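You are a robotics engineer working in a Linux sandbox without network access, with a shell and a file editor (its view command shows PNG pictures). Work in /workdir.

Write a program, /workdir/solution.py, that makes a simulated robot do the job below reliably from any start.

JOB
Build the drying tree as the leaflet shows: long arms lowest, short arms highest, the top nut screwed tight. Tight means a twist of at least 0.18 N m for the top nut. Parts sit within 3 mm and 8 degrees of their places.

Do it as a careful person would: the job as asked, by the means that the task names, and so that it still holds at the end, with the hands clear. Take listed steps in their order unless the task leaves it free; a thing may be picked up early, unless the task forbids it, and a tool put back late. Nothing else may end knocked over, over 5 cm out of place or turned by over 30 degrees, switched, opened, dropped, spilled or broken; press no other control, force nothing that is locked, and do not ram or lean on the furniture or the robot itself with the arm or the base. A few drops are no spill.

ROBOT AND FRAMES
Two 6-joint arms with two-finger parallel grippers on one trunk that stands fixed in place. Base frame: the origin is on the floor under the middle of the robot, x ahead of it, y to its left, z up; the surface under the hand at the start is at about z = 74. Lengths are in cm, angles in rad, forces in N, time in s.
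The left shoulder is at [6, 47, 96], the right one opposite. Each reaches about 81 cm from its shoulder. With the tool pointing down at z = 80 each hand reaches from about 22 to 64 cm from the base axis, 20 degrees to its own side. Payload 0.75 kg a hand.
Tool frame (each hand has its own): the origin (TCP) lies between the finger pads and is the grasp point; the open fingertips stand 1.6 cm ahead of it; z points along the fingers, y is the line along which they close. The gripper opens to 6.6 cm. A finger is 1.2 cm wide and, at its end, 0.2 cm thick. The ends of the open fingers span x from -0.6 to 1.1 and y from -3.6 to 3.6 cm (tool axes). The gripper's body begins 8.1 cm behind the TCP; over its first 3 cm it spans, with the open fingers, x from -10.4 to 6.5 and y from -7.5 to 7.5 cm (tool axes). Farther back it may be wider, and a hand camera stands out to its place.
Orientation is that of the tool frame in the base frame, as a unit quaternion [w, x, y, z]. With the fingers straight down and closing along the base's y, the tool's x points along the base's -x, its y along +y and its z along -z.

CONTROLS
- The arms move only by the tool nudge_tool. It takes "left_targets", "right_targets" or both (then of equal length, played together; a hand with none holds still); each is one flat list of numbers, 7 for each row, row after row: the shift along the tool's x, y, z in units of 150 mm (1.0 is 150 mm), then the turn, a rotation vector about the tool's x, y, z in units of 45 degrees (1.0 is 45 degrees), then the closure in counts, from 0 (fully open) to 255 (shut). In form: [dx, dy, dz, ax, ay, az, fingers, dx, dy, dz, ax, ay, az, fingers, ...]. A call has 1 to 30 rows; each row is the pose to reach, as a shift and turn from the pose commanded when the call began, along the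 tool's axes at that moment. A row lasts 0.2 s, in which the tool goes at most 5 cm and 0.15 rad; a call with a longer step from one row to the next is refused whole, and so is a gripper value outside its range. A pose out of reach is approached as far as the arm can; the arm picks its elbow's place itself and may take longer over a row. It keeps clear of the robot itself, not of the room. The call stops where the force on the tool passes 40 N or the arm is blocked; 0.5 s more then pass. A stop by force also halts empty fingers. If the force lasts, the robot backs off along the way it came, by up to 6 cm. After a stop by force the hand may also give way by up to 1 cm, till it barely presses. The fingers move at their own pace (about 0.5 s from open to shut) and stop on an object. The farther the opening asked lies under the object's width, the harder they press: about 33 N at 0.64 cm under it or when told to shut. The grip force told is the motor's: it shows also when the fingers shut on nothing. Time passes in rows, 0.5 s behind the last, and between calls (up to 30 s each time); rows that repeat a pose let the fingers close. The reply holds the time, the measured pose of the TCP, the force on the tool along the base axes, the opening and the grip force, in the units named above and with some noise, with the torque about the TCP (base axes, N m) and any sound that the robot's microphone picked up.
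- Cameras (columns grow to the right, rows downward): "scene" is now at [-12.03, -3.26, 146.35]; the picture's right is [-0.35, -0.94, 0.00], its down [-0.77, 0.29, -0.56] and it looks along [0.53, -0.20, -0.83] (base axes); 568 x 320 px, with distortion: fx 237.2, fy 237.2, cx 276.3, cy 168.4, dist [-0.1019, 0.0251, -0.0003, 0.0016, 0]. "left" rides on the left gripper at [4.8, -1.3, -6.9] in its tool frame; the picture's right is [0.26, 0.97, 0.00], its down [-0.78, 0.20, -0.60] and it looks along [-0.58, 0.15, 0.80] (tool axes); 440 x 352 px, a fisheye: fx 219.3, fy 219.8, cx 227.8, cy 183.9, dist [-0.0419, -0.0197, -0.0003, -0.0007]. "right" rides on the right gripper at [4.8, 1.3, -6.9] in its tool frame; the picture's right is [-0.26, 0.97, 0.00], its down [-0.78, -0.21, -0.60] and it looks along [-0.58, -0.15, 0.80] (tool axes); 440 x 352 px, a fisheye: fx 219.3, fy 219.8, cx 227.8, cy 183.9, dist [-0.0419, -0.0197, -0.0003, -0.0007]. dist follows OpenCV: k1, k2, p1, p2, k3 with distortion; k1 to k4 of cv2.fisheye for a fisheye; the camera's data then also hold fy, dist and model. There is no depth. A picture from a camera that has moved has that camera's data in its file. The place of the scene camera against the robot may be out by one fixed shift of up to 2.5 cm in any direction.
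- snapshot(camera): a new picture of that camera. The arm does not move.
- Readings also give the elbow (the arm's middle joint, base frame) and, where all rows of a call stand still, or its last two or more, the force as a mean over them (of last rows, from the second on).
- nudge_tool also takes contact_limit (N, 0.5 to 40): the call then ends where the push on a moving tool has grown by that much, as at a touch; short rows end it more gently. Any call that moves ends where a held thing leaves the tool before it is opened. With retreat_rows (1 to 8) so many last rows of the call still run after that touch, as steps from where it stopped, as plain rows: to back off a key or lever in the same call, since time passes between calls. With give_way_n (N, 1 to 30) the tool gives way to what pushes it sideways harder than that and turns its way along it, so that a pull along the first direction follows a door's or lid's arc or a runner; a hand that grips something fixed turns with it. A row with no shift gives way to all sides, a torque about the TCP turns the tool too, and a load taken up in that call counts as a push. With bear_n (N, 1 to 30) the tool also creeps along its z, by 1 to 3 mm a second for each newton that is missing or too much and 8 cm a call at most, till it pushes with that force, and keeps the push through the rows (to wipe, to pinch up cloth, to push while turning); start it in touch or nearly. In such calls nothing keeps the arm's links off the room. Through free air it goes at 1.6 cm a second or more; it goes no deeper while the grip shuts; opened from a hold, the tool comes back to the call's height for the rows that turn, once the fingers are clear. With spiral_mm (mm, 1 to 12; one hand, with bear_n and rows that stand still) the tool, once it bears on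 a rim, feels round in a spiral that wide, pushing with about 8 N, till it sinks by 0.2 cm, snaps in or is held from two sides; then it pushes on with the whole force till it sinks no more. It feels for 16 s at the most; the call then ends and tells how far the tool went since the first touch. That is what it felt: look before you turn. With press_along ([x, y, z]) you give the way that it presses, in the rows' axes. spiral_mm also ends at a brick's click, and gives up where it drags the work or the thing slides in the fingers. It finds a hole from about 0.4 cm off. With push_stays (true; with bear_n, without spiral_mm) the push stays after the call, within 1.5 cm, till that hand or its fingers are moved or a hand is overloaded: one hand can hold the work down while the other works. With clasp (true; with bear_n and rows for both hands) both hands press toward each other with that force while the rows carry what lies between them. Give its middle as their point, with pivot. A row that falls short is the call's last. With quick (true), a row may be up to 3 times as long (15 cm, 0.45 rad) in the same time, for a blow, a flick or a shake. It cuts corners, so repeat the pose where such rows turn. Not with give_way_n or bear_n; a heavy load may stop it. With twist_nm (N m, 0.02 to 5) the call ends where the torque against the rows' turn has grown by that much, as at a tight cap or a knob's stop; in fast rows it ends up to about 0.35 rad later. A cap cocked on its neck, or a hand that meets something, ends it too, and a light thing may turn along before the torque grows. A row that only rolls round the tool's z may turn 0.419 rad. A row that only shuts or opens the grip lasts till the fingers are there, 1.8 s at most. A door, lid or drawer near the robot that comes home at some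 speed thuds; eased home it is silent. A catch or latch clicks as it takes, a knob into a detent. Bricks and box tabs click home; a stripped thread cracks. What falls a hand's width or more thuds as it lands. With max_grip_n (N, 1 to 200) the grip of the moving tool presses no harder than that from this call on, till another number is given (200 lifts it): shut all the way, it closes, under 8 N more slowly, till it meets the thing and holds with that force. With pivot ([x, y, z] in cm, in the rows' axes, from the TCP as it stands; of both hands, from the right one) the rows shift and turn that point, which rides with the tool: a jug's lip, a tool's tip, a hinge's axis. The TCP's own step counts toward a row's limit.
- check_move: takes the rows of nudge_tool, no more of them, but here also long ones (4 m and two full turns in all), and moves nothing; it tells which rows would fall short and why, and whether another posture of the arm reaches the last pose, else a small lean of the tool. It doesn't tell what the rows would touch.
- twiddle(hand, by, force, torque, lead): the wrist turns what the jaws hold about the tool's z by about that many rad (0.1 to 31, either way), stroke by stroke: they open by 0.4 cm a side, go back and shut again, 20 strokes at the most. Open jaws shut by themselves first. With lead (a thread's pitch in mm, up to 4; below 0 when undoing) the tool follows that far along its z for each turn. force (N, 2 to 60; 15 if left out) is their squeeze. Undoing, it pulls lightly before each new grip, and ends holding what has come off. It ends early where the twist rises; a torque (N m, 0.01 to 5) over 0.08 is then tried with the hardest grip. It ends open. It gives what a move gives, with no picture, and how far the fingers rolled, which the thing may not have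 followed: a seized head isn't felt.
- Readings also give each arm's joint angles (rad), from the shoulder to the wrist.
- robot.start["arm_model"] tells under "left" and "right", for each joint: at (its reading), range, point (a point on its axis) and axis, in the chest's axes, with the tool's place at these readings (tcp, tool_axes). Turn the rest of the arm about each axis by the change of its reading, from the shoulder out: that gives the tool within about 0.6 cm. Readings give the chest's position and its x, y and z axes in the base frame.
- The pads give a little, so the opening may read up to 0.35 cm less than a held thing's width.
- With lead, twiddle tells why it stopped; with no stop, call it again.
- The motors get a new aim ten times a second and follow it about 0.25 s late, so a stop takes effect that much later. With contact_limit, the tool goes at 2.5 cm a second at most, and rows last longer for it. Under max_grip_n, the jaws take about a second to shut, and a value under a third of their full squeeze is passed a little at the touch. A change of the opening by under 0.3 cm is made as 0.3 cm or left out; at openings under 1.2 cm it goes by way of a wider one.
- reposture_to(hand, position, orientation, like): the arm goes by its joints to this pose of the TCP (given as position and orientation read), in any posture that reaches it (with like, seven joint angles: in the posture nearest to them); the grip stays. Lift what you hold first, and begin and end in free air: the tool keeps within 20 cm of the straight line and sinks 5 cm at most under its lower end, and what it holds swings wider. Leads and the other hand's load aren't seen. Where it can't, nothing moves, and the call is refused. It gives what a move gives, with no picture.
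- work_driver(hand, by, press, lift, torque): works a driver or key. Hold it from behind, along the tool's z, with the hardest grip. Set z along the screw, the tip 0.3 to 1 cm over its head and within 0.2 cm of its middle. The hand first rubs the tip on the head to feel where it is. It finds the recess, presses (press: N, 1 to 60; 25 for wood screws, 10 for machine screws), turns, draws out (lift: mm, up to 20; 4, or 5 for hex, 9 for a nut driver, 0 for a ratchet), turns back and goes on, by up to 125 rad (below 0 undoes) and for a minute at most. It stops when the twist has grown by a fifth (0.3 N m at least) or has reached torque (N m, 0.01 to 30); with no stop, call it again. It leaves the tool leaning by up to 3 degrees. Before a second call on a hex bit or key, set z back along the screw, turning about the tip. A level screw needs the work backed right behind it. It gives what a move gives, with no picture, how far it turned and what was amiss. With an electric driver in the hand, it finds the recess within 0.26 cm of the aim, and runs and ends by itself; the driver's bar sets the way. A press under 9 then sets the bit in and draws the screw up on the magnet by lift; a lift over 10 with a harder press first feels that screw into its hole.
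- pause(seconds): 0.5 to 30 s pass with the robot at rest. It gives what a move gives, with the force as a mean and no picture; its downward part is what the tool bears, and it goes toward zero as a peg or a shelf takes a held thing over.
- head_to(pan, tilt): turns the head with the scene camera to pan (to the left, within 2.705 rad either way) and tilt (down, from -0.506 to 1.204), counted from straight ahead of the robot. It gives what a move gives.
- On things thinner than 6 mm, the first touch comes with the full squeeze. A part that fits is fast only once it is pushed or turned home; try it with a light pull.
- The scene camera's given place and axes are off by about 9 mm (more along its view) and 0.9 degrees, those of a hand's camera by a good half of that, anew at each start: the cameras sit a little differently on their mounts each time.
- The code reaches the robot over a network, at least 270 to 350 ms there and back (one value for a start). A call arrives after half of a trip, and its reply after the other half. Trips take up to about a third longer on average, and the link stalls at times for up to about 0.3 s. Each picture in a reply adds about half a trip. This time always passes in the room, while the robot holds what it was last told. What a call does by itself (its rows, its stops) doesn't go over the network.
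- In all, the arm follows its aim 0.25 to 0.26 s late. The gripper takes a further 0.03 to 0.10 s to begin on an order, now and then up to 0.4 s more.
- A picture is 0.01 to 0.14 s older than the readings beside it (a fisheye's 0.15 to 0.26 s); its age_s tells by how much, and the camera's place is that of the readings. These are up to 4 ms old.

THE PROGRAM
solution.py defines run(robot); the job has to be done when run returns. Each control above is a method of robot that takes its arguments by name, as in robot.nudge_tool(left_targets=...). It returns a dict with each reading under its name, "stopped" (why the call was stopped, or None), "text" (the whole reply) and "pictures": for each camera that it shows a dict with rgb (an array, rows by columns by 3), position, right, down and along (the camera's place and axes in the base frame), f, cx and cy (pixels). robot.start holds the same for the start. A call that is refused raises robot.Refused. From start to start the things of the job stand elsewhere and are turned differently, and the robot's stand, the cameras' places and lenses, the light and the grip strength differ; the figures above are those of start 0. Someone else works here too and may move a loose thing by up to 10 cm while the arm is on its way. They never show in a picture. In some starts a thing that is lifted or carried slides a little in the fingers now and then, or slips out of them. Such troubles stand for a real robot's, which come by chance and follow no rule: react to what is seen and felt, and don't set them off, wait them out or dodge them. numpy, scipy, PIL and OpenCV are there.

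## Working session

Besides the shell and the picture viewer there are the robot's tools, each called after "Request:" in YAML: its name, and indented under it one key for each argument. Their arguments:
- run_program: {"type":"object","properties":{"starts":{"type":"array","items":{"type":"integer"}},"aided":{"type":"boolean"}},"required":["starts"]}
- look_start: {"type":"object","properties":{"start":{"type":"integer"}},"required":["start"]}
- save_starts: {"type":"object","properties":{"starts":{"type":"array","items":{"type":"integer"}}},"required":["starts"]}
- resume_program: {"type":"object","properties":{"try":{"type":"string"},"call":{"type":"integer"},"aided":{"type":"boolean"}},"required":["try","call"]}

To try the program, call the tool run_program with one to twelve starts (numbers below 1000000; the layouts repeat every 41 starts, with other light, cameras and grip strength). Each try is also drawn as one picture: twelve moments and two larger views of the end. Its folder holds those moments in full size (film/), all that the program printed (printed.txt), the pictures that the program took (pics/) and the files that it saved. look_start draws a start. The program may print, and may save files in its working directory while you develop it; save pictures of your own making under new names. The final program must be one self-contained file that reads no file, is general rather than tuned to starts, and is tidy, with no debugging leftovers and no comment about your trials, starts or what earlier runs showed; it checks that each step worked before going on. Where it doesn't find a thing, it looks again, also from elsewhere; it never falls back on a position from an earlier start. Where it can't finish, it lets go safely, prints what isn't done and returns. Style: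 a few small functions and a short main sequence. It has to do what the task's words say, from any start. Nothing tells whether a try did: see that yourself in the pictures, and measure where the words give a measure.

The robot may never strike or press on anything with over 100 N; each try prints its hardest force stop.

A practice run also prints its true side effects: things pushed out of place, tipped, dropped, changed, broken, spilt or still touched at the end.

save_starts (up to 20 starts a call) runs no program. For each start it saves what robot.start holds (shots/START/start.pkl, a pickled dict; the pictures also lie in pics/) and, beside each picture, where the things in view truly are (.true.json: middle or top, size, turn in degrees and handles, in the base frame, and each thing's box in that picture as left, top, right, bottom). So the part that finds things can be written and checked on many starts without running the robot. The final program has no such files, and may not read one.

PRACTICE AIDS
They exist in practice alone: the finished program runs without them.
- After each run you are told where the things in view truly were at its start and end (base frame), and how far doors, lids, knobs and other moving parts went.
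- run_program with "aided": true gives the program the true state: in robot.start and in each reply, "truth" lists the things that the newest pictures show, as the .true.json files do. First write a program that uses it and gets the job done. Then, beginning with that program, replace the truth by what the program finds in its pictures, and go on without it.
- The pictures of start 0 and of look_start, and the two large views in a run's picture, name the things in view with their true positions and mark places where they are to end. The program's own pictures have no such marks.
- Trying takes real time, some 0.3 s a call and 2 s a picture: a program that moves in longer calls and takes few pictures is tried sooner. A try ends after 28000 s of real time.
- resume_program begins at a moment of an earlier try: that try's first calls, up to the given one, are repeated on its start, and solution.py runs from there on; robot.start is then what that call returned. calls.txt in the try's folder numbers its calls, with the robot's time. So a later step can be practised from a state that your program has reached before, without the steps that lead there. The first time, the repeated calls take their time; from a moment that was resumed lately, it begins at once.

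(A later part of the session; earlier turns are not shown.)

Request:
run_program:
  starts: [417,418,423,424,426,436,413,421,447,450]

```text
start 417: the program ran to its end; ended at 2889 s after 1390 calls; force stops 0; side effects: none; picture: runs/048_start417/film.png
truly, at the start (base frame, cm): drying tree foot middle [37.4, 4.5, 76.9], turned 1.0 degrees; drip dish middle [51.3, 25.5, 74.8], turned -91.0 degrees; post middle [47.0, -12.5, 80.1], turned -102.0 degrees; hub middle [42.1, -51.4, 75.0], turned 169.0 degrees; long arm middle [32.8, 21.1, 76.5], turned 0.0 degrees; long arm middle [31.8, -8.1, 74.6], turned -6.0 degrees; long arm middle [32.8, 24.7, 76.5], turned 0.0 degrees; long arm middle [32.4, -24.2, 76.5], turned -6.0 degrees; post middle [53.8, -22.0, 80.1], turned -76.0 degrees; hub middle [57.7, -36.6, 75.0], turned 5.0 degrees; medium arm middle [31.3, 28.3, 76.5], turned 0.0 degrees; medium arm middle [30.5, -27.6, 76.5], turned -6.0 degrees; medium arm middle [31.2, 31.9, 76.5], turned 0.0 degrees; medium arm middle [30.1, -31.2, 76.5], turned -6.0 degrees; threaded top post middle [47.5, -20.5, 79.5], turned -130.0 degrees; hub middle [44.6, -40.3, 75.0], turned 62.0 degrees
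truly, at the end (base frame, cm): drying tree foot middle [30.9, -7.5, 76.9], turned -15.0 degrees; drip dish middle [30.9, -7.5, 76.0], turned 135.0 degrees; post middle [30.9, -7.5, 83.1], turned 76.0 degrees; hub middle [30.9, -7.5, 85.5], turned -150.0 degrees; long arm middle [25.4, 1.9, 86.3], turned 120.0 degrees; long arm middle [40.2, -2.1, 86.3], turned 30.0 degrees; long arm middle [21.5, -12.9, 86.3], turned -150.0 degrees; long arm middle [36.3, -16.8, 86.3], turned -60.0 degrees; post middle [30.9, -7.5, 92.6], turned 123.0 degrees; hub middle [30.9, -7.5, 104.5], turned -147.0 degrees; medium arm middle [28.8, -16.6, 95.8], turned -103.0 degrees; medium arm middle [39.9, -9.5, 95.8], turned -13.0 degrees; medium arm middle [32.9, 1.6, 95.8], turned 77.0 degrees; medium arm middle [21.8, -5.4, 95.8], turned 167.0 degrees; threaded top post middle [30.9, -7.5, 101.5], turned -100.0 degrees; hub middle [30.9, -7.5, 95.0], turned -103.0 degrees
21 parts, tight True {'pecks': 24}
[1390] end; real 4697 s, cpu 258 s, 304 MB

start 418: the program ran to its end; ended at 3391 s after 1623 calls; force stops 0; side effects: none; picture: runs/048_start418/film.png
truly, at the start (base frame, cm): drying tree foot middle [44.8, -3.0, 76.9], turned -173.0 degrees; drip dish middle [57.7, 20.5, 74.8], turned -131.0 degrees; post middle [58.2, -19.2, 80.1], turned -85.0 degrees; hub middle [68.2, -28.9, 75.0], turned 178.0 degrees; long arm middle [35.5, 22.0, 76.5], turned -1.0 degrees; long arm middle [38.3, -22.9, 76.5], turned 0.0 degrees; long arm middle [35.6, 25.6, 76.5], turned -1.0 degrees; long arm middle [38.3, -26.5, 76.5], turned 0.0 degrees; post middle [50.3, -18.4, 80.1], turned -77.0 degrees; hub middle [61.2, -7.9, 75.0], turned 165.0 degrees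; medium arm middle [29.2, -1.7, 74.6], turned -102.0 degrees; medium arm middle [36.8, -30.1, 76.5], turned 0.0 degrees; medium arm middle [34.2, 32.8, 76.5], turned -1.0 degrees; medium arm middle [36.8, -33.7, 76.5], turned 0.0 degrees; threaded top post middle [54.8, -31.4, 79.5], turned -61.0 degrees; hub middle [53.9, -39.4, 75.0], turned 119.0 degrees
truly, at the end (base frame, cm): drying tree foot middle [31.3, -7.9, 76.9], turned 172.0 degrees; drip dish middle [31.3, -7.8, 76.0], turned -117.0 degrees; post middle [31.3, -7.9, 92.6], turned -54.0 degrees; hub middle [31.3, -7.9, 95.0], turned 81.0 degrees; long arm middle [22.6, -14.3, 86.3], turned -144.0 degrees; long arm middle [37.7, -16.6, 86.3], turned -54.0 degrees; long arm middle [24.9, 0.8, 86.3], turned 126.0 degrees; long arm middle [40.0, -1.5, 86.3], turned 36.0 degrees; hub middle [31.3, -7.8, 104.5], turned 125.0 degrees; medium arm middle [22.1, -6.4, 95.8], turned 171.0 degrees; medium arm middle [29.8, -17.0, 95.8], turned -99.0 degrees; medium arm middle [32.8, 1.3, 95.8], turned 81.0 degrees; medium arm middle [40.5, -9.4, 95.8], turned -9.0 degrees; threaded top post middle [31.3, -7.9, 101.4], turned -10.0 degrees; hub middle [31.3, -7.9, 85.5], turned -54.0 degrees; short arm middle [26.8, -1.5, 105.4], turned 125.0 degrees
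too many troubles, the last: no short arm has been found
19 parts, tight False {'pecks': 45, 'troubles': 6}
[1623] end; real 5329 s, cpu 311 s, 318 MB

start 423: the program ran to its end; ended at 3042 s after 1459 calls; force stops 0; side effects: none; picture: runs/048_start423/film.png
truly, at the start (base frame, cm): drying tree foot middle [47.4, -5.5, 76.9], turned 97.0 degrees; drip dish middle [57.0, 16.9, 74.8], turned -61.0 degrees; post middle [47.7, -21.4, 80.1], turned -81.0 degrees; hub middle [46.2, -28.5, 75.0], turned 3.0 degrees; long arm middle [35.0, 20.2, 76.5], turned -11.0 degrees; long arm middle [33.5, -16.8, 76.5], turned -1.0 degrees; long arm middle [35.6, 23.7, 76.5], turned -11.0 degrees; long arm middle [33.4, -20.4, 76.5], turned -1.0 degrees; post middle [65.1, -19.7, 80.1], turned -120.0 degrees; hub middle [72.8, -30.2, 75.0], turned -27.0 degrees; medium arm middle [31.6, -0.9, 74.6], turned -77.0 degrees; medium arm middle [31.8, -24.0, 76.5], turned -1.0 degrees; medium arm middle [35.5, 31.1, 76.5], turned -11.0 degrees; medium arm middle [31.8, -27.6, 76.5], turned -1.0 degrees; threaded top post middle [59.8, -34.7, 79.5], turned -111.0 degrees; hub middle [35.2, -45.6, 75.0], turned 151.0 degrees
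truly, at the end (base frame, cm): drying tree foot middle [31.2, 7.8, 76.9], turned 101.0 degrees; drip dish middle [31.1, 7.9, 76.0], turned 16.0 degrees; post middle [31.2, 7.8, 83.1], turned -80.0 degrees; hub middle [31.1, 7.8, 85.5], turned 145.0 degrees; long arm middle [40.0, 1.7, 86.3], turned -35.0 degrees; long arm middle [24.9, -1.0, 86.3], turned -125.0 degrees; long arm middle [22.3, 14.0, 86.3], turned 145.0 degrees; long arm middle [37.3, 16.7, 86.3], turned 55.0 degrees; post middle [31.2, 7.8, 92.6], turned -123.0 degrees; hub middle [31.2, 7.8, 104.5], turned 58.0 degrees; medium arm middle [29.1, 16.9, 95.8], turned 103.0 degrees; medium arm middle [40.2, 9.9, 95.8], turned 13.0 degrees; medium arm middle [22.1, 5.7, 95.8], turned -167.0 degrees; medium arm middle [33.2, -1.3, 95.8], turned -77.0 degrees; threaded top post middle [31.2, 7.8, 101.5], turned 14.0 degrees; hub middle [31.1, 7.8, 95.0], turned 13.0 degrees
21 parts, tight True {'pecks': 38}
[1459] end; real 4986 s, cpu 262 s, 304 MB

start 424: the program ran to its end; ended at 3039 s after 1450 calls; force stops 0; side effects: none; picture: runs/048_start424/film.png
truly, at the start (base frame, cm): drying tree foot middle [42.1, 5.7, 76.9], turned -84.0 degrees; drip dish middle [52.8, 27.9, 74.8], turned 17.0 degrees; post middle [45.8, -14.0, 80.1], turned -108.0 degrees; hub middle [58.9, 8.3, 75.0], turned -133.0 degrees; long arm middle [30.4, 31.4, 76.5], turned 5.0 degrees; long arm middle [32.4, -11.2, 76.5], turned 1.0 degrees; long arm middle [30.1, 35.0, 76.5], turned 5.0 degrees; long arm middle [26.1, 2.0, 74.6], turned 100.0 degrees; post middle [54.1, -9.9, 80.1], turned -71.0 degrees; hub middle [48.7, -24.9, 75.0], turned 133.0 degrees; medium arm middle [28.3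, 38.5, 76.5], turned 5.0 degrees; medium arm middle [31.1, -18.4, 76.5], turned 1.0 degrees; medium arm middle [35.1, 63.8, 74.6], turned -36.0 degrees; medium arm middle [31.2, -22.0, 76.5], turned 1.0 degrees; threaded top post middle [62.1, -17.7, 79.5], turned -92.0 degrees; hub middle [59.4, -2.1, 75.0], turned 73.0 degrees
truly, at the end (base frame, cm): drying tree foot middle [31.4, 7.6, 76.9], turned -89.0 degrees; drip dish middle [31.3, 7.7, 76.0], turned -133.0 degrees; post middle [31.4, 7.6, 83.1], turned 179.0 degrees; hub middle [31.4, 7.6, 85.5], turned 44.0 degrees; long arm middle [39.1, 15.2, 86.3], turned 44.0 degrees; long arm middle [23.6, 0.1, 86.3], turned -136.0 degrees; long arm middle [38.9, -0.1, 86.3], turned -46.0 degrees; long arm middle [23.8, 15.4, 86.3], turned 134.0 degrees; post middle [31.4, 7.6, 92.6], turned -44.0 degrees; hub middle [31.4, 7.6, 95.0], turned -90.0 degrees; medium arm middle [31.3, 17.0, 95.8], turned 90.0 degrees; medium arm middle [31.4, -1.7, 95.8], turned -90.0 degrees; medium arm middle [40.7, 7.7, 95.8], turned 0.0 degrees; medium arm middle [22.1, 7.6, 95.8], turned -180.0 degrees; threaded top post middle [31.4, 7.6, 101.4], turned -86.0 degrees; hub middle [31.4, 7.6, 104.5], turned 46.0 degrees
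21 parts, tight True {'pecks': 26}
[1450] end; real 4851 s, cpu 274 s, 304 MB

start 426: the program ran to its end; ended at 3032 s after 1440 calls; force stops 0; side effects: none; picture: runs/048_start426/film.png
truly, at the start (base frame, cm): drying tree foot middle [41.4, -6.3, 76.9], turned -89.0 degrees; drip dish middle [50.4, 27.5, 74.8], turned 25.0 degrees; post middle [58.0, -19.8, 80.1], turned -98.0 degrees; hub middle [56.7, -11.0, 75.0], turned 112.0 degrees; long arm middle [31.5, 12.0, 76.5], turned 0.0 degrees; long arm middle [28.1, -8.1, 74.6], turned 78.0 degrees; long arm middle [31.5, 15.6, 76.5], turned 0.0 degrees; long arm middle [30.9, -36.2, 76.5], turned 19.0 degrees; post middle [42.4, -27.7, 80.1], turned -62.0 degrees; hub middle [50.4, -19.7, 75.0], turned 92.0 degrees; medium arm middle [30.0, 19.2, 76.5], turned 0.0 degrees; medium arm middle [30.6, -40.1, 76.5], turned 19.0 degrees; medium arm middle [30.0, 22.8, 76.5], turned 0.0 degrees; medium arm middle [31.8, -43.5, 76.5], turned 19.0 degrees; threaded top post middle [50.4, -47.8, 79.5], turned -105.0 degrees; hub middle [52.9, -60.1, 75.0], turned -147.0 degrees
truly, at the end (base frame, cm): drying tree foot middle [30.8, -7.8, 76.9], turned -98.0 degrees; drip dish middle [30.8, -7.9, 76.0], turned -10.0 degrees; post middle [30.8, -7.8, 92.6], turned -50.0 degrees; hub middle [30.8, -7.8, 104.5], turned 40.0 degrees; long arm middle [24.4, 0.9, 86.3], turned 126.0 degrees; long arm middle [22.0, -14.2, 86.3], turned -144.0 degrees; long arm middle [39.5, -1.4, 86.3], turned 36.0 degrees; long arm middle [37.1, -16.5, 86.3], turned -54.0 degrees; post middle [30.8, -7.8, 83.1], turned 173.0 degrees; hub middle [30.8, -7.8, 95.0], turned 174.0 degrees; medium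 arm middle [21.5, -6.9, 95.8], turned 174.0 degrees; medium arm middle [31.6, 1.5, 95.8], turned 84.0 degrees; medium arm middle [29.9, -17.1, 95.8], turned -96.0 degrees; medium arm middle [40.0, -8.7, 95.8], turned -6.0 degrees; threaded top post middle [30.8, -7.8, 101.5], turned 177.0 degrees; hub middle [30.8, -7.8, 85.5], turned -144.0 degrees
21 parts, tight True {'pecks': 24}
[1440] end; real 5054 s, cpu 266 s, 303 MB

start 436: the program ran to its end; ended at 3652 s after 1687 calls; force stops 0; side effects: none; picture: runs/048_start436/film.png
truly, at the start (base frame, cm): drying tree foot middle [47.3, 11.8, 76.9], turned -102.0 degrees; drip dish middle [58.5, 31.0, 74.8], turned 179.0 degrees; post middle [55.1, -6.5, 80.1], turned -63.0 degrees; hub middle [65.4, -23.7, 75.0], turned 1.0 degrees; long arm middle [38.6, 29.6, 76.5], turned 14.0 degrees; long arm middle [37.5, -17.5, 76.5], turned -10.0 degrees; long arm middle [37.8, 33.1, 76.5], turned 14.0 degrees; long arm middle [36.9, -21.0, 76.5], turned -10.0 degrees; post middle [63.4, -7.9, 80.1], turned -56.0 degrees; hub middle [30.7, -45.5, 75.0], turned 80.0 degrees; medium arm middle [32.8, 15.7, 74.6], turned -91.0 degrees; medium arm middle [34.8, -24.3, 76.5], turned -10.0 degrees; medium arm middle [34.6, 39.7, 76.5], turned 14.0 degrees; medium arm middle [34.1, -27.8, 76.5], turned -10.0 degrees; threaded top post middle [51.5, -15.1, 79.5], turned -122.0 degrees; hub middle [28.5, 2.4, 75.0], turned -104.0 degrees
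truly, at the end (base frame, cm): drying tree foot middle [30.1, 8.3, 76.9], turned -117.0 degrees; drip dish middle [30.0, 8.4, 76.0], turned 62.0 degrees; post middle [30.1, 8.3, 83.1], turned -118.0 degrees; hub middle [30.1, 8.3, 104.5], turned 20.0 degrees; long arm middle [40.4, 11.5, 86.3], turned 17.0 degrees; long arm middle [33.3, -2.1, 86.3], turned -73.0 degrees; long arm middle [19.8, 5.1, 86.3], turned -163.0 degrees; long arm middle [26.9, 18.6, 86.3], turned 107.0 degrees; post middle [30.1, 8.3, 92.6], turned -71.0 degrees; hub middle [30.1, 8.3, 85.5], turned -73.0 degrees; medium arm middle [38.4, 4.0, 95.8], turned -27.0 degrees; medium arm middle [34.3, 16.6, 95.8], turned 63.0 degrees; medium arm middle [21.8, 12.5, 95.8], turned 153.0 degrees; medium arm middle [25.8, 0.0, 95.8], turned -117.0 degrees; threaded top post middle [30.1, 8.3, 101.5], turned -114.0 degrees; hub middle [30.1, 8.3, 95.0], turned 153.0 degrees
21 parts, tight True {'pecks': 25, 'troubles': 2}
[1687] end; real 5635 s, cpu 364 s, 306 MB

start 413: the program ran to its end; ended at 2906 s after 1370 calls; force stops 0; side effects: none; picture: runs/048_start413/film.png
truly, at the start (base frame, cm): drying tree foot middle [50.7, -0.3, 76.9], turned 95.0 degrees; drip dish middle [51.2, 25.9, 74.8], turned 169.0 degrees; post middle [59.3, -13.1, 80.1], turned -101.0 degrees; hub middle [27.0, -9.6, 75.0], turned -139.0 degrees; long arm middle [23.2, 5.2, 75.5], turned -92.0 degrees; long arm middle [30.9, -23.0, 76.5], turned -7.0 degrees; long arm middle [30.1, 6.2, 74.6], turned -21.0 degrees; long arm middle [30.5, -26.6, 76.5], turned -7.0 degrees; post middle [48.0, -24.1, 80.1], turned -59.0 degrees; hub middle [43.0, -14.7, 75.0], turned 14.0 degrees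; medium arm middle [31.1, 28.2, 76.5], turned -2.0 degrees; medium arm middle [28.6, -29.9, 76.5], turned -7.0 degrees; medium arm middle [31.2, 31.8, 76.5], turned -2.0 degrees; medium arm middle [28.1, -33.5, 76.5], turned -7.0 degrees; threaded top post middle [43.7, -33.0, 79.5], turned -82.0 degrees; hub middle [63.5, -34.4, 75.0], turned 41.0 degrees
truly, at the end (base frame, cm): drying tree foot middle [30.1, -8.2, 76.9], turned 80.0 degrees; drip dish middle [30.1, -8.3, 76.0], turned 10.0 degrees; post middle [30.1, -8.2, 92.6], turned -142.0 degrees; hub middle [30.1, -8.2, 104.5], turned -52.0 degrees; long arm middle [38.9, -2.0, 86.3], turned 35.0 degrees; long arm middle [36.4, -17.0, 86.3], turned -55.0 degrees; long arm middle [21.3, -14.5, 86.3], turned -145.0 degrees; long arm middle [23.8, 0.6, 86.3], turned 125.0 degrees; post middle [30.1, -8.2, 83.1], turned 171.0 degrees; hub middle [30.1, -8.2, 95.0], turned 82.0 degrees; medium arm middle [20.8, -7.0, 95.8], turned 172.0 degrees; medium arm middle [39.3, -9.4, 95.8], turned -8.0 degrees; medium arm middle [31.3, 1.0, 95.8], turned 82.0 degrees; medium arm middle [28.8, -17.4, 95.8], turned -98.0 degrees; threaded top post middle [30.1, -8.2, 101.5], turned 85.0 degrees; hub middle [30.1, -8.2, 85.5], turned -55.0 degrees
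21 parts, tight True {'pecks': 29}
[1370] end; real 4956 s, cpu 275 s, 302 MB

start 421: the program ran to its end; ended at 2892 s after 1377 calls; force stops 0; side effects: none; picture: runs/048_start421/film.png
truly, at the start (base frame, cm): drying tree foot middle [53.4, -4.5, 76.9], turned 152.0 degrees; drip dish middle [54.9, 25.3, 74.8], turned -104.0 degrees; post middle [63.5, -24.6, 80.1], turned -122.0 degrees; hub middle [47.7, -53.4, 75.0], turned -160.0 degrees; long arm middle [34.5, 15.3, 76.5], turned -13.0 degrees; long arm middle [34.1, -28.2, 76.5], turned 6.0 degrees; long arm middle [35.3, 18.8, 76.5], turned -13.0 degrees; long arm middle [34.5, -31.7, 76.5], turned 6.0 degrees; post middle [65.3, -29.4, 80.1], turned -87.0 degrees; hub middle [52.4, -24.8, 75.0], turned -114.0 degrees; medium arm middle [34.7, 22.6, 76.5], turned -13.0 degrees; medium arm middle [32.9, -7.4, 74.6], turned 93.0 degrees; medium arm middle [38.4, 42.3, 74.6], turned -17.0 degrees; medium arm middle [33.7, -39.1, 76.5], turned 6.0 degrees; threaded top post middle [61.2, -34.7, 79.5], turned -68.0 degrees; hub middle [51.8, -35.4, 75.0], turned -25.0 degrees
truly, at the end (base frame, cm): drying tree foot middle [30.4, -8.4, 76.9], turned 173.0 degrees; drip dish middle [30.5, -8.4, 76.0], turned -109.0 degrees; post middle [30.4, -8.4, 92.6], turned -50.0 degrees; hub middle [30.4, -8.4, 95.0], turned 86.0 degrees; long arm middle [37.0, -17.0, 86.3], turned -53.0 degrees; long arm middle [23.9, 0.2, 86.3], turned 127.0 degrees; long arm middle [39.0, -1.8, 86.3], turned 37.0 degrees; long arm middle [21.8, -14.9, 86.3], turned -143.0 degrees; post middle [30.4, -8.4, 83.1], turned -97.0 degrees; hub middle [30.4, -8.4, 104.5], turned 130.0 degrees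; medium arm middle [31.1, 0.9, 95.8], turned 86.0 degrees; medium arm middle [39.7, -9.0, 95.8], turned -4.0 degrees; medium arm middle [21.1, -7.7, 95.8], turned 176.0 degrees; medium arm middle [29.7, -17.6, 95.8], turned -94.0 degrees; threaded top post middle [30.4, -8.4, 101.5], turned 177.0 degrees; hub middle [30.4, -8.4, 85.5], turned -53.0 degrees
21 parts, tight True {'troubles': 1, 'pecks': 24}
[1377] end; real 4650 s, cpu 238 s, 303 MB

start 447: the program ran to its end; ended at 2936 s after 1390 calls; force stops 0; side effects: none; picture: runs/048_start447/film.png
truly, at the start (base frame, cm): drying tree foot middle [43.2, -6.5, 76.9], turned 6.0 degrees; drip dish middle [51.3, 22.0, 74.8], turned 169.0 degrees; post middle [47.5, -19.8, 80.1], turned -60.0 degrees; hub middle [41.3, -45.6, 75.0], turned 112.0 degrees; long arm middle [31.9, 20.3, 76.5], turned 12.0 degrees; long arm middle [40.9, -28.9, 75.1], turned 85.0 degrees; long arm middle [41.9, 8.5, 74.6], turned 4.0 degrees; long arm middle [29.7, -23.1, 74.6], turned 161.0 degrees; post middle [46.9, -37.0, 80.1], turned -79.0 degrees; hub middle [70.0, -42.4, 75.0], turned -26.0 degrees; medium arm middle [44.8, 45.1, 74.6], turned -129.0 degrees; medium arm middle [29.4, -34.3, 76.5], turned 3.0 degrees; medium arm middle [28.2, 30.6, 76.5], turned 12.0 degrees; medium arm middle [29.6, -37.9, 76.5], turned 3.0 degrees; threaded top post middle [59.3, -29.3, 79.5], turned -59.0 degrees; hub middle [58.0, -40.2, 75.0], turned -158.0 degrees
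truly, at the end (base frame, cm): drying tree foot middle [30.9, -7.8, 76.9], turned -2.0 degrees; drip dish middle [30.9, -7.7, 76.0], turned 18.0 degrees; post middle [30.9, -7.8, 83.1], turned 178.0 degrees; hub middle [30.9, -7.8, 85.5], turned -47.0 degrees; long arm middle [38.3, -15.7, 86.3], turned -47.0 degrees; long arm middle [23.0, -15.2, 86.3], turned -137.0 degrees; long arm middle [38.8, -0.4, 86.3], turned 43.0 degrees; long arm middle [23.5, 0.1, 86.3], turned 133.0 degrees; post middle [30.9, -7.8, 92.6], turned -135.0 degrees; hub middle [30.9, -7.8, 104.5], turned -45.0 degrees; medium arm middle [30.9, -17.1, 95.8], turned -90.0 degrees; medium arm middle [21.6, -7.8, 95.8], turned -180.0 degrees; medium arm middle [30.9, 1.5, 95.8], turned 90.0 degrees; medium arm middle [40.2, -7.8, 95.8], turned 0.0 degrees; threaded top post middle [30.9, -7.8, 101.5], turned 2.0 degrees; hub middle [30.9, -7.8, 95.0], turned -180.0 degrees
21 parts, tight True {'pecks': 25, 'troubles': 1}
[1390] end; real 4692 s, cpu 219 s, 302 MB

start 450: the program ran to its end; ended at 3224 s after 1517 calls; force stops 0; side effects: none; picture: runs/048_start450/film.png
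truly, at the start (base frame, cm): drying tree foot middle [42.0, -8.5, 76.9], turned 88.0 degrees; drip dish middle [59.8, 20.3, 74.8], turned 175.0 degrees; post middle [60.9, -14.1, 80.1], turned -124.0 degrees; hub middle [63.0, -4.2, 75.0], turned 110.0 degrees; long arm middle [31.4, 12.3, 75.1], turned -101.0 degrees; long arm middle [37.6, -26.1, 76.5], turned -8.0 degrees; long arm middle [43.8, 17.8, 74.6], turned -92.0 degrees; long arm middle [37.1, -29.7, 76.5], turned -8.0 degrees; post middle [53.0, -31.1, 80.1], turned -89.0 degrees; hub middle [58.5, -39.1, 75.0], turned -13.0 degrees; medium arm middle [57.3, 38.7, 74.6], turned -157.0 degrees; medium arm middle [35.1, -33.0, 76.5], turned -8.0 degrees; medium arm middle [35.0, 27.8, 76.5], turned 0.0 degrees; medium arm middle [34.6, -36.6, 76.5], turned -8.0 degrees; threaded top post middle [50.9, -26.6, 79.5], turned -67.0 degrees; hub middle [48.0, -41.1, 75.0], turned -174.0 degrees
truly, at the end (base frame, cm): drying tree foot middle [30.9, -8.0, 76.9], turned 85.0 degrees; drip dish middle [30.9, -7.9, 76.0], turned -164.0 degrees; post middle [30.9, -8.0, 92.6], turned -138.0 degrees; hub middle [30.9, -8.0, 104.5], turned -137.0 degrees; long arm middle [24.0, 0.3, 86.3], turned 130.0 degrees; long arm middle [39.2, -1.0, 86.3], turned 40.0 degrees; long arm middle [22.6, -14.9, 86.3], turned -140.0 degrees; long arm middle [37.9, -16.2, 86.3], turned -50.0 degrees; post middle [30.9, -8.0, 83.1], turned 175.0 degrees; hub middle [30.9, -8.0, 95.0], turned 177.0 degrees; medium arm middle [40.2, -8.5, 95.8], turned -3.0 degrees; medium arm middle [30.4, -17.3, 95.8], turned -93.0 degrees; medium arm middle [31.4, 1.3, 95.8], turned 87.0 degrees; medium arm middle [21.6, -7.5, 95.8],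 turned 177.0 degrees; threaded top post middle [30.9, -8.0, 101.5], turned -91.0 degrees; hub middle [30.9, -8.0, 85.5], turned 40.0 degrees
21 parts, tight True {'troubles': 2, 'pecks': 29}
[1517] end; real 5065 s, cpu 327 s, 411 MB
```

```bash
cd /workdir; grep -E "TROUBLE|surveyed|looked again" runs/048_*/trace.txt | cut -c6-220; cat dev/tr.sh; cat dev/spot.py
```

```text
048_start413/trace.txt:[91|205s|78c] surveyed, missing {}
048_start417/trace.txt:[92|202s|75c] surveyed, missing {}
048_start418/trace.txt:[89|197s|66c] surveyed, missing {}
048_start418/trace.txt:[766|1535s|163c] TROUBLE Dropped: the medium arm has slipped from the left hand  <build add_part fetch hand_over travel follow play>
048_start418/trace.txt:[780|1571s|165c]   looked again, missing {}
048_start418/trace.txt:[962|1942s|187c] TROUBLE Dropped: the short arm has slipped from the right hand  <build add_part put_on line_up travel follow play>
048_start418/trace.txt:[977|1979s|189c]   looked again, missing {}
048_start418/trace.txt:[1092|2203s|206c] TROUBLE Dropped: the short arm has slipped from the right hand  <build add_part fetch lift glide shift play>
048_start418/trace.txt:[1107|2237s|208c]   looked again, missing {}
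048_start418/trace.txt:[1387|2841s|246c] TROUBLE Lost: the short arm has not stayed on the tree  <build add_part put_on push_home>
048_start418/trace.txt:[1477|3055s|268c]   looked again, missing {'short arm': 1}
048_start418/trace.txt:[1484|3072s|276c] TROUBLE Trouble: no short arm has been found  <build add_part fetch>
048_start418/trace.txt:[1547|3218s|288c]   looked again, missing {'short arm': 1}
048_start418/trace.txt:[1554|3236s|294c] TROUBLE Trouble: no short arm has been found  <build add_part fetch>
048_start418/trace.txt:[1616|3373s|307c]   looked again, missing {'short arm': 1}
048_start421/trace.txt:[89|194s|64c] surveyed, missing {}
048_start421/trace.txt:[213|469s|93c] TROUBLE Lost: the dish is not where it was seen  <build add_part fetch lift take_from_table take examine find_near>
048_start421/trace.txt:[237|535s|96c]   looked again, missing {}
048_start423/trace.txt:[93|207s|68c] surveyed, missing {}
048_start424/trace.txt:[88|187s|66c] surveyed, missing {}
048_start426/trace.txt:[93|205s|80c] surveyed, missing {}
048_start436/trace.txt:[91|201s|70c] surveyed, missing {}
048_start436/trace.txt:[609|1308s|186c] TROUBLE NoWay: the post cannot be taken as it lies now  <build add_part fetch lift take_from_table take before>
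048_start436/trace.txt:[672|1451s|201c]   looked again, missing {}
048_start436/trace.txt:[682|1479s|209c] TROUBLE NoWay: the post cannot be taken as it lies now  <build add_part fetch lift take_from_table take before>
048_start436/trace.txt:[743|1616s|223c]   looked again, missing {}
048_start447/trace.txt:[91|202s|64c] surveyed, missing {}
048_start447/trace.txt:[510|1079s|119c] TROUBLE Dropped: the long arm has slipped from the left hand  <build add_part fetch lift glide shift play>
048_start447/trace.txt:[541|1163s|126c]   looked again, missing {}
048_start450/trace.txt:[149|398s|147c] surveyed, missing {}
048_start450/trace.txt:[214|560s|161c] TROUBLE Lost: the foot is not where it was seen  <build place_foot drag examine find_near>
048_start450/trace.txt:[244|642s|165c]   looked again, missing {}
048_start450/trace.txt:[687|1493s|220c] TROUBLE Dropped: the hub has slipped from the right hand  <build add_part put_on line_up travel follow play>
048_start450/trace.txt:[718|1569s|232c]   looked again, missing {}
#!/bin/bash
awk -F'[][|]' -v a=$2 -v b=$3 '$2>=a && $2<=b' /workdir/runs/$1/trace.txt | sed -E 's/\|[0-9]+s\|[0-9]+c\] +/] /; s/  +/ /g' | cut -c1-${4:-170}
"""spot.py RUN:a-b:x,y,z ... -> crops of the best views round a point"""
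exec(open('/workdir/dev/lib.py').read())
def views_of(run,a,b):
    L,S,base,at=session(run); vs=[]
    for n in snaps(L,base,a,b): sc,v=at(n); v.n=n; vs.append(v)
    for v in vs: v.hand=sc.hands[v.hand.side=='right']; v.place()
    return L,sc,vs
def crops(vs,p,parts=(),count=4,r=45,s=4):
    ims=[]
    for v in best_views(np.array(p,float),vs,count):
        u,w=np.int32(v.project(np.array(p,float))); u=np.clip(u,r,440-r); w=np.clip(w,r,352-r)
        ims.append(shot(v,parts,(),None,(u-r,w-r,u+r,w+r),s,f'{v.n} {length(v.eye-p):.0f}'))
    return ims
if __name__=='__main__' and len(sys.argv)>1 and ':' in sys.argv[1]:
    ims=[]
    for arg in sys.argv[1:]:
        run,ab,p=arg.split(':'); L,sc,vs=views_of(run,*map(int,ab.split('-'))); ims+=crops(vs,eval(p))
    mont(ims,4)
```

View /workdir/runs/048_start418/film.png

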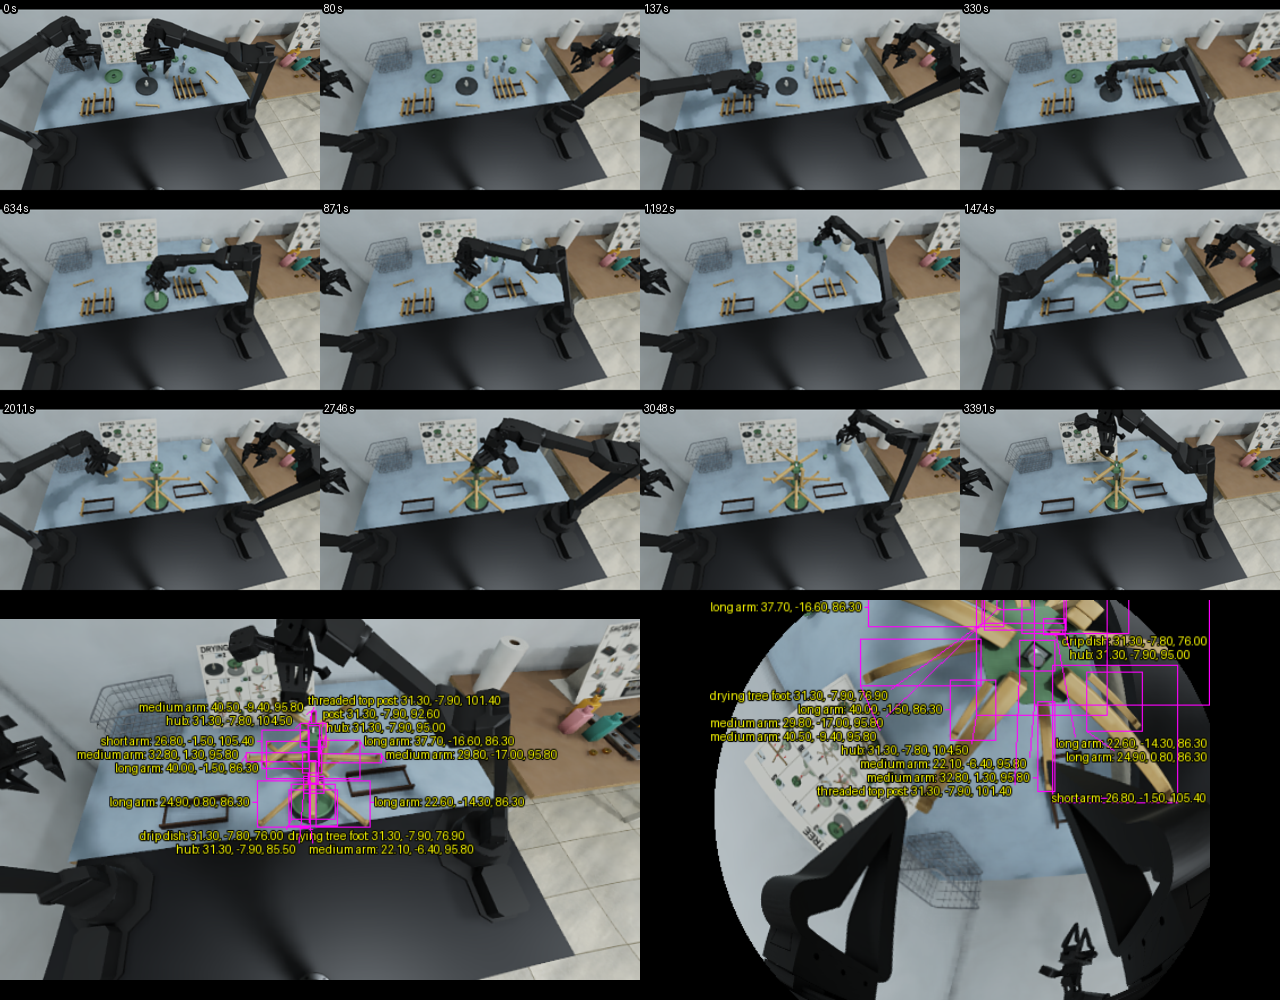

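```bash
cd /workdir && dev/tr.sh 048_start418 1225 1490 230; cat dev/see.py
```

```text
[1226] near short arm [-0.01 0.01 -0. ] [-0.9 0.1 -0.2] share 0.74/4
[1230] taken pad off [-0.17 -0.06 0. ] turn [ 0. -0.7 -0. ] w 1.09
[1237] handover True
[1238] hold share 0.62/1 pad [ 0.08 -0.01 -0.02] turn [ 0. -0.6 -0. ] w 1.09
[1243] hold share 0.54/1 pad [-0.02 -0.04 0.01] turn [-0. -0.1 0.1] w 1.09
[1243] take short arm@32,-5,115(up 0.8) right tilt 27 w1.2 fit at [0.5 0. 0.8]
[1247] near short arm [-0.11 -0.16 0.05] [-0.1 0.3 1.2] share 0.76/1
[1251] near short arm [-0.02 -0.02 0.07] [-0.6 0.5 -0.1] share 0.75/3
[1254] near short arm [-0.01 0. 0.02] [-0. 0.2 -0. ] share 0.72/4
[1257] taken pad off [ 0.2 0. -0.02] turn [0. 0.6 0. ] w 1.09
[1263] handover True
[1267] hold share 0.67/1 pad [ 0.04 -0. 0.03] turn [-0. -1.1 0. ] w 1.09
[1271] hold share 0.68/3 pad [-0. 0.01 0.07] turn [-0. -0.9 -0.1] w 1.09
[1272] lined up right tilt 24 room 0.36
[1272] base moved [ 0.14 -0.02 -0.07] [ 0.8 -0. 0.7] tilt [-0.3 0.9] share 0.75/3
[1359] thread False pecks 14 -12,-2,-74 >30,-24,-87 -12,-5,-83 >30,-20,-87 -0,-9,-83 >42,-50,-87 -16,5,-83 >35,-20,-93 -13,-20,-83 >50,-57,-91 -5,7,-81 >41,-16,-93 -39,-28,-85 >-15,-53,-90 -10,-24,-87 >17,-45,-92 -38,6,-84 >-10,-2
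[1365] hold share 0.55/1 pad [ 0.07 -0.01 0. ] turn [ 0. -1.3 -0. ] w 1.09
[1369] hold share 0.57/3 pad [-0. 0. 0.03] turn [-0. -0. -0.1] w 1.09
[1370] lined up right tilt 26 room 0.40
[1370] base moved [0.12 0.04 0.01] [ 0. -0.4 -1.7] tilt [-0.6 0.7] share 0.78/3
[1376] thread True pecks 1 -11,-9,-91 >19,-53,-98
[1379] slid [ 0.38 -0.6 0.83] [-1. -0.2 -0.1] F [0.8 1. 9.3]
[1383] height left 0.01 share 0.06 views 1
[1387] height left 0.08 share 0.11 views 3
[1387] TROUBLE Lost: the short arm has not stayed on the tree <build add_part put_on push_home>
[1417] tree moved [-0.06 -0.28 -0.34] [-0.2 0.4 -0.9] share 0.52/5
[1477] tree moved [-0.1 -0.12 0.06] [-0.1 0.2 0.1] share 0.73/5
[1477] looked again, missing {'short arm': 1}
[1484] height left -0.24 share 0.16 views 3
[1484] on tree? 19
[1484] 20 short arm
[1484] TROUBLE Trouble: no short arm has been found <build add_part fetch>
"""see.py RUN:n,n ... -> tmp/a.png"""
exec(open('/workdir/dev/lib.py').read())
import os
ims=[]; box=eval(os.environ.get('BOX','(130,90,330,290)')); s=int(os.environ.get('S',2))
for arg in sys.argv[1:]:
    run,ns=arg.split(':'); L,S,base,at=session(run)
    ns=snaps(L,base,*map(int,ns.split('-'))) if '-' in ns else map(int,ns.split(','))
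    for n in ns:
        sc,v=at(n); h=v.hand
        ims.append(shot(v,[p for p in sc.parts if p is not h.held and length(p.middle-v.eye)<30],[p for p in sc.parts if p is not h.held],h.held and Part(h.held.kind,h.hold),box,s,n))
mont(ims,int(os.environ.get('C',4)))
```

```bash
cd /workdir && grep "^\[1359" runs/048_start418/trace.txt | cut -c1-700; BOX="(130,100,310,280)" S=2 C=4 python3 dev/see.py 048_start418:1264-1272 048_start418:1360-1388
```

```text
[1359|2789s|242c]     thread False pecks 14 -12,-2,-74 >30,-24,-87 -12,-5,-83 >30,-20,-87 -0,-9,-83 >42,-50,-87 -16,5,-83 >35,-20,-93 -13,-20,-83 >50,-57,-91 -5,7,-81 >41,-16,-93 -39,-28,-85 >-15,-53,-90 -10,-24,-87 >17,-45,-92 -38,6,-84 >-10,-21,-88 -53,-35,-81 >-29,-70,-89 0,-9,-87 >34,-31,-95 -60,-8,-84 >-36,-31,-90 -15,-37,-89 >11,-65,-92 -25,20,-85 >2,-17,-92
```

View /workdir/tmp/a.png

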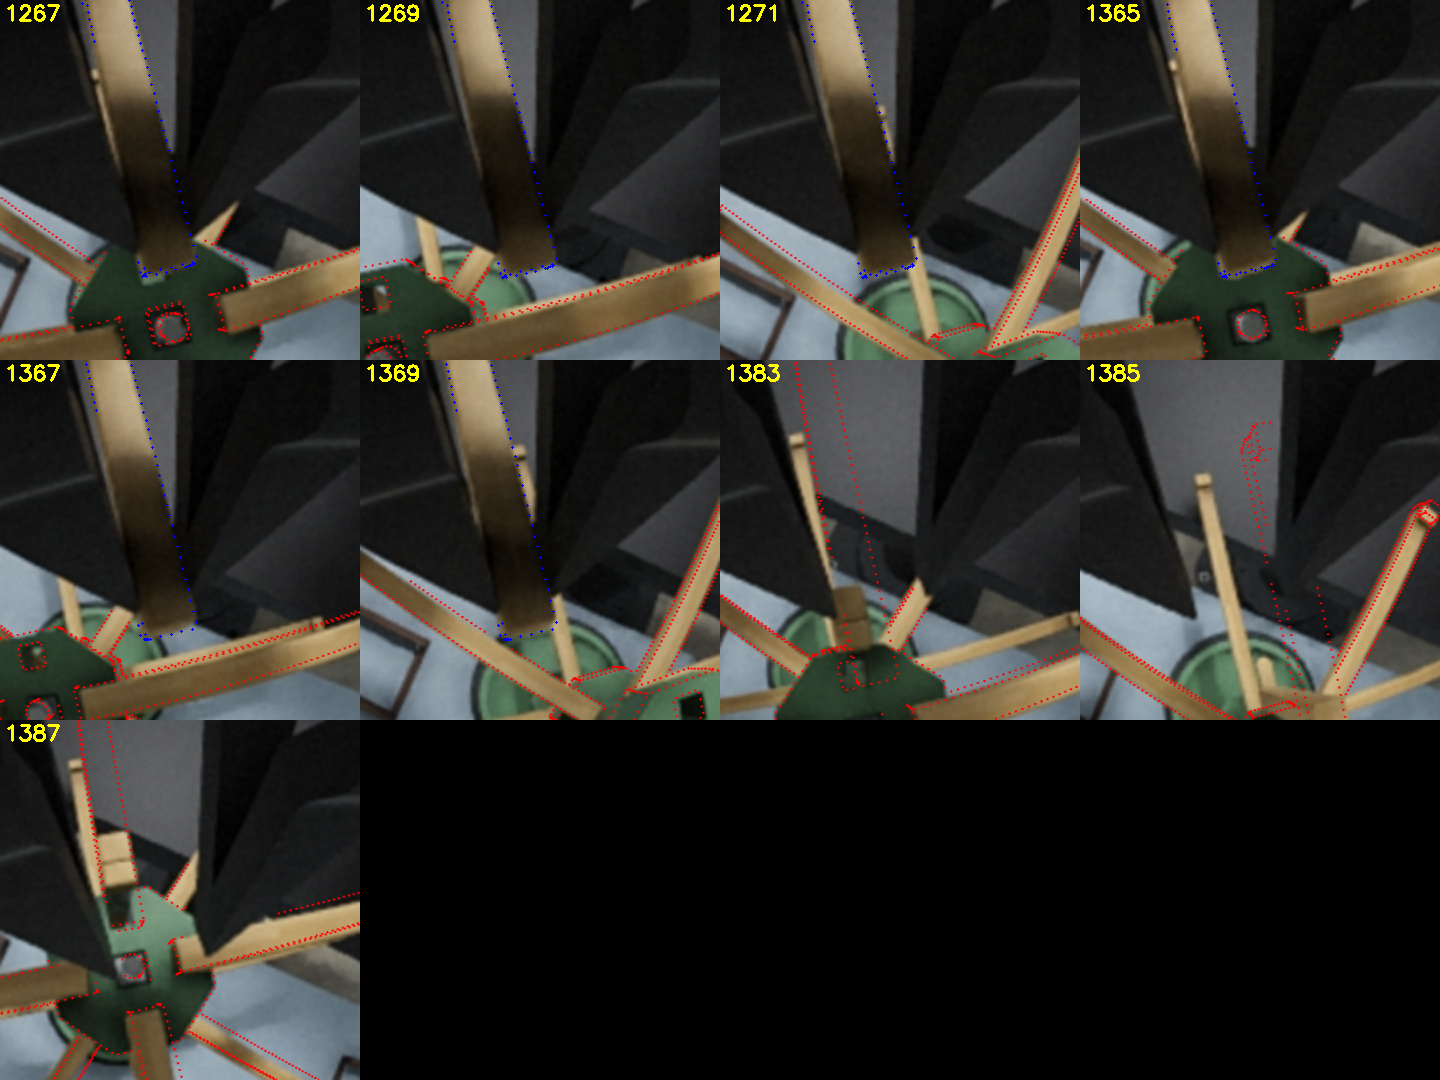

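```bash
cd /workdir && dev/tr.sh 048_start418 935 1230 150 | grep -v "near\|hold share\|base moved\|slid\|height left\|lined up"; BOX="(90,30,370,310)" S=1 C=5 python3 dev/see.py 048_start418:1190-1256
```

```text
[935] thread True pecks 6 40,-1,29 38,1,32 42,6,29 23,5,31 31,-10,27 30,15,-55 >37,10,-125
[944] 17 short arm
[944] take short arm@35,-41,77 right tilt 11 w1.2 fit at [0.5 0. 0.8]
[960] taken pad off [-0.12 0. -0.03] turn [ 0. -1.2 0. ] w 1.09
[962] TROUBLE Dropped: the short arm has slipped from the right hand <build add_part put_on line_up travel follow play>
[977] looked again, missing {}
[977] 17 short arm
[977] take short arm@32,37,77 left tilt 34 w1.2 fit at [0.5 0. 0.8]
[990] taken pad off [-0.07 0. 0.1 ] turn [ 0. -2. 0.] w 1.09
[1007] thread True pecks 1 -7,-2,-44 >-12,-4,-156
[1019] 18 short arm
[1019] take short arm@32,40,77 left tilt 34 w1.2 - at [8.8 0. 0.9]
[1035] taken pad off [-0.03 0. 0.01] turn [ 0. -1.2 0. ] w 1.09
[1041] take short arm@53,-0,99(up 0.9) right tilt 32 w1.2 fit at [0.5 0. 0.9]
[1053] taken pad off [-0.01 0. 0.13] turn [ 0. -0.4 0. ] w 1.09
[1058] handover True
[1070] thread True pecks 1 7,5,-63 >11,6,-117
[1075] 19 short arm
[1075] take short arm@46,-53,75(up -0.0) right tilt 0 w1.2 - at [8.8 0.3 0.6]
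[1091] taken pad off [0.03 0. 0. ] turn [0. 0.1 0. ] w 1.09
[1092] TROUBLE Dropped: the short arm has slipped from the right hand <build add_part fetch lift glide shift play>
[1107] looked again, missing {}
[1107] 19 short arm
[1107] take short arm@45,-53,75(up 0.0) right tilt 0 w1.2 - at [8.8 0.3 0.6]
[1120] taken pad off [-0.17 0.06 0. ] turn [-0. -0.1 0. ] w 1.09
[1122] hold SLID share 0.82/1 pad [ 0.34 -0.12 0.01] turn [-0. 0.2 0.1] w 1.09
[1127] hold SLID share 0.74/1 pad [-0.03 0.06 0. ] turn [ 0. 4.9 -0.1] w 1.09
[1127] take short arm@40,12,113(up -0.8) left tilt 36 w1.2 - at [ 5.5 -0. 0.4]
[1140] taken pad off [0.01 0. 0.15] turn [-0. -2.7 0. ] w 1.12
[1146] handover True
[1151] take short arm@47,4,105(up 0.8) right tilt 44 w1.2 fit at [0.5 0. 0.8]
[1169] taken pad off [-0.07 0. -0.12] turn [ 0. -1.6 0. ] w 1.09
[1174] handover True
[1189] thread True pecks 1 -3,40,-115 >4,58,-176
[1193] 20 short arm
[1193] take short arm@36,-43,76 right tilt 11 w1.2 - at [ 3. -0. 0.8]
[1209] taken pad off [-0.08 0. 0.08] turn [ 0. -0.4 0. ] w 1.09
[1216] take short arm@44,6,113(up 0.1) left tilt 37 w1.2 - at [ 8.8 -0.2 0.6]
[1230] taken pad off [-0.17 -0.06 0. ] turn [ 0. -0.7 -0. ] w 1.09
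```

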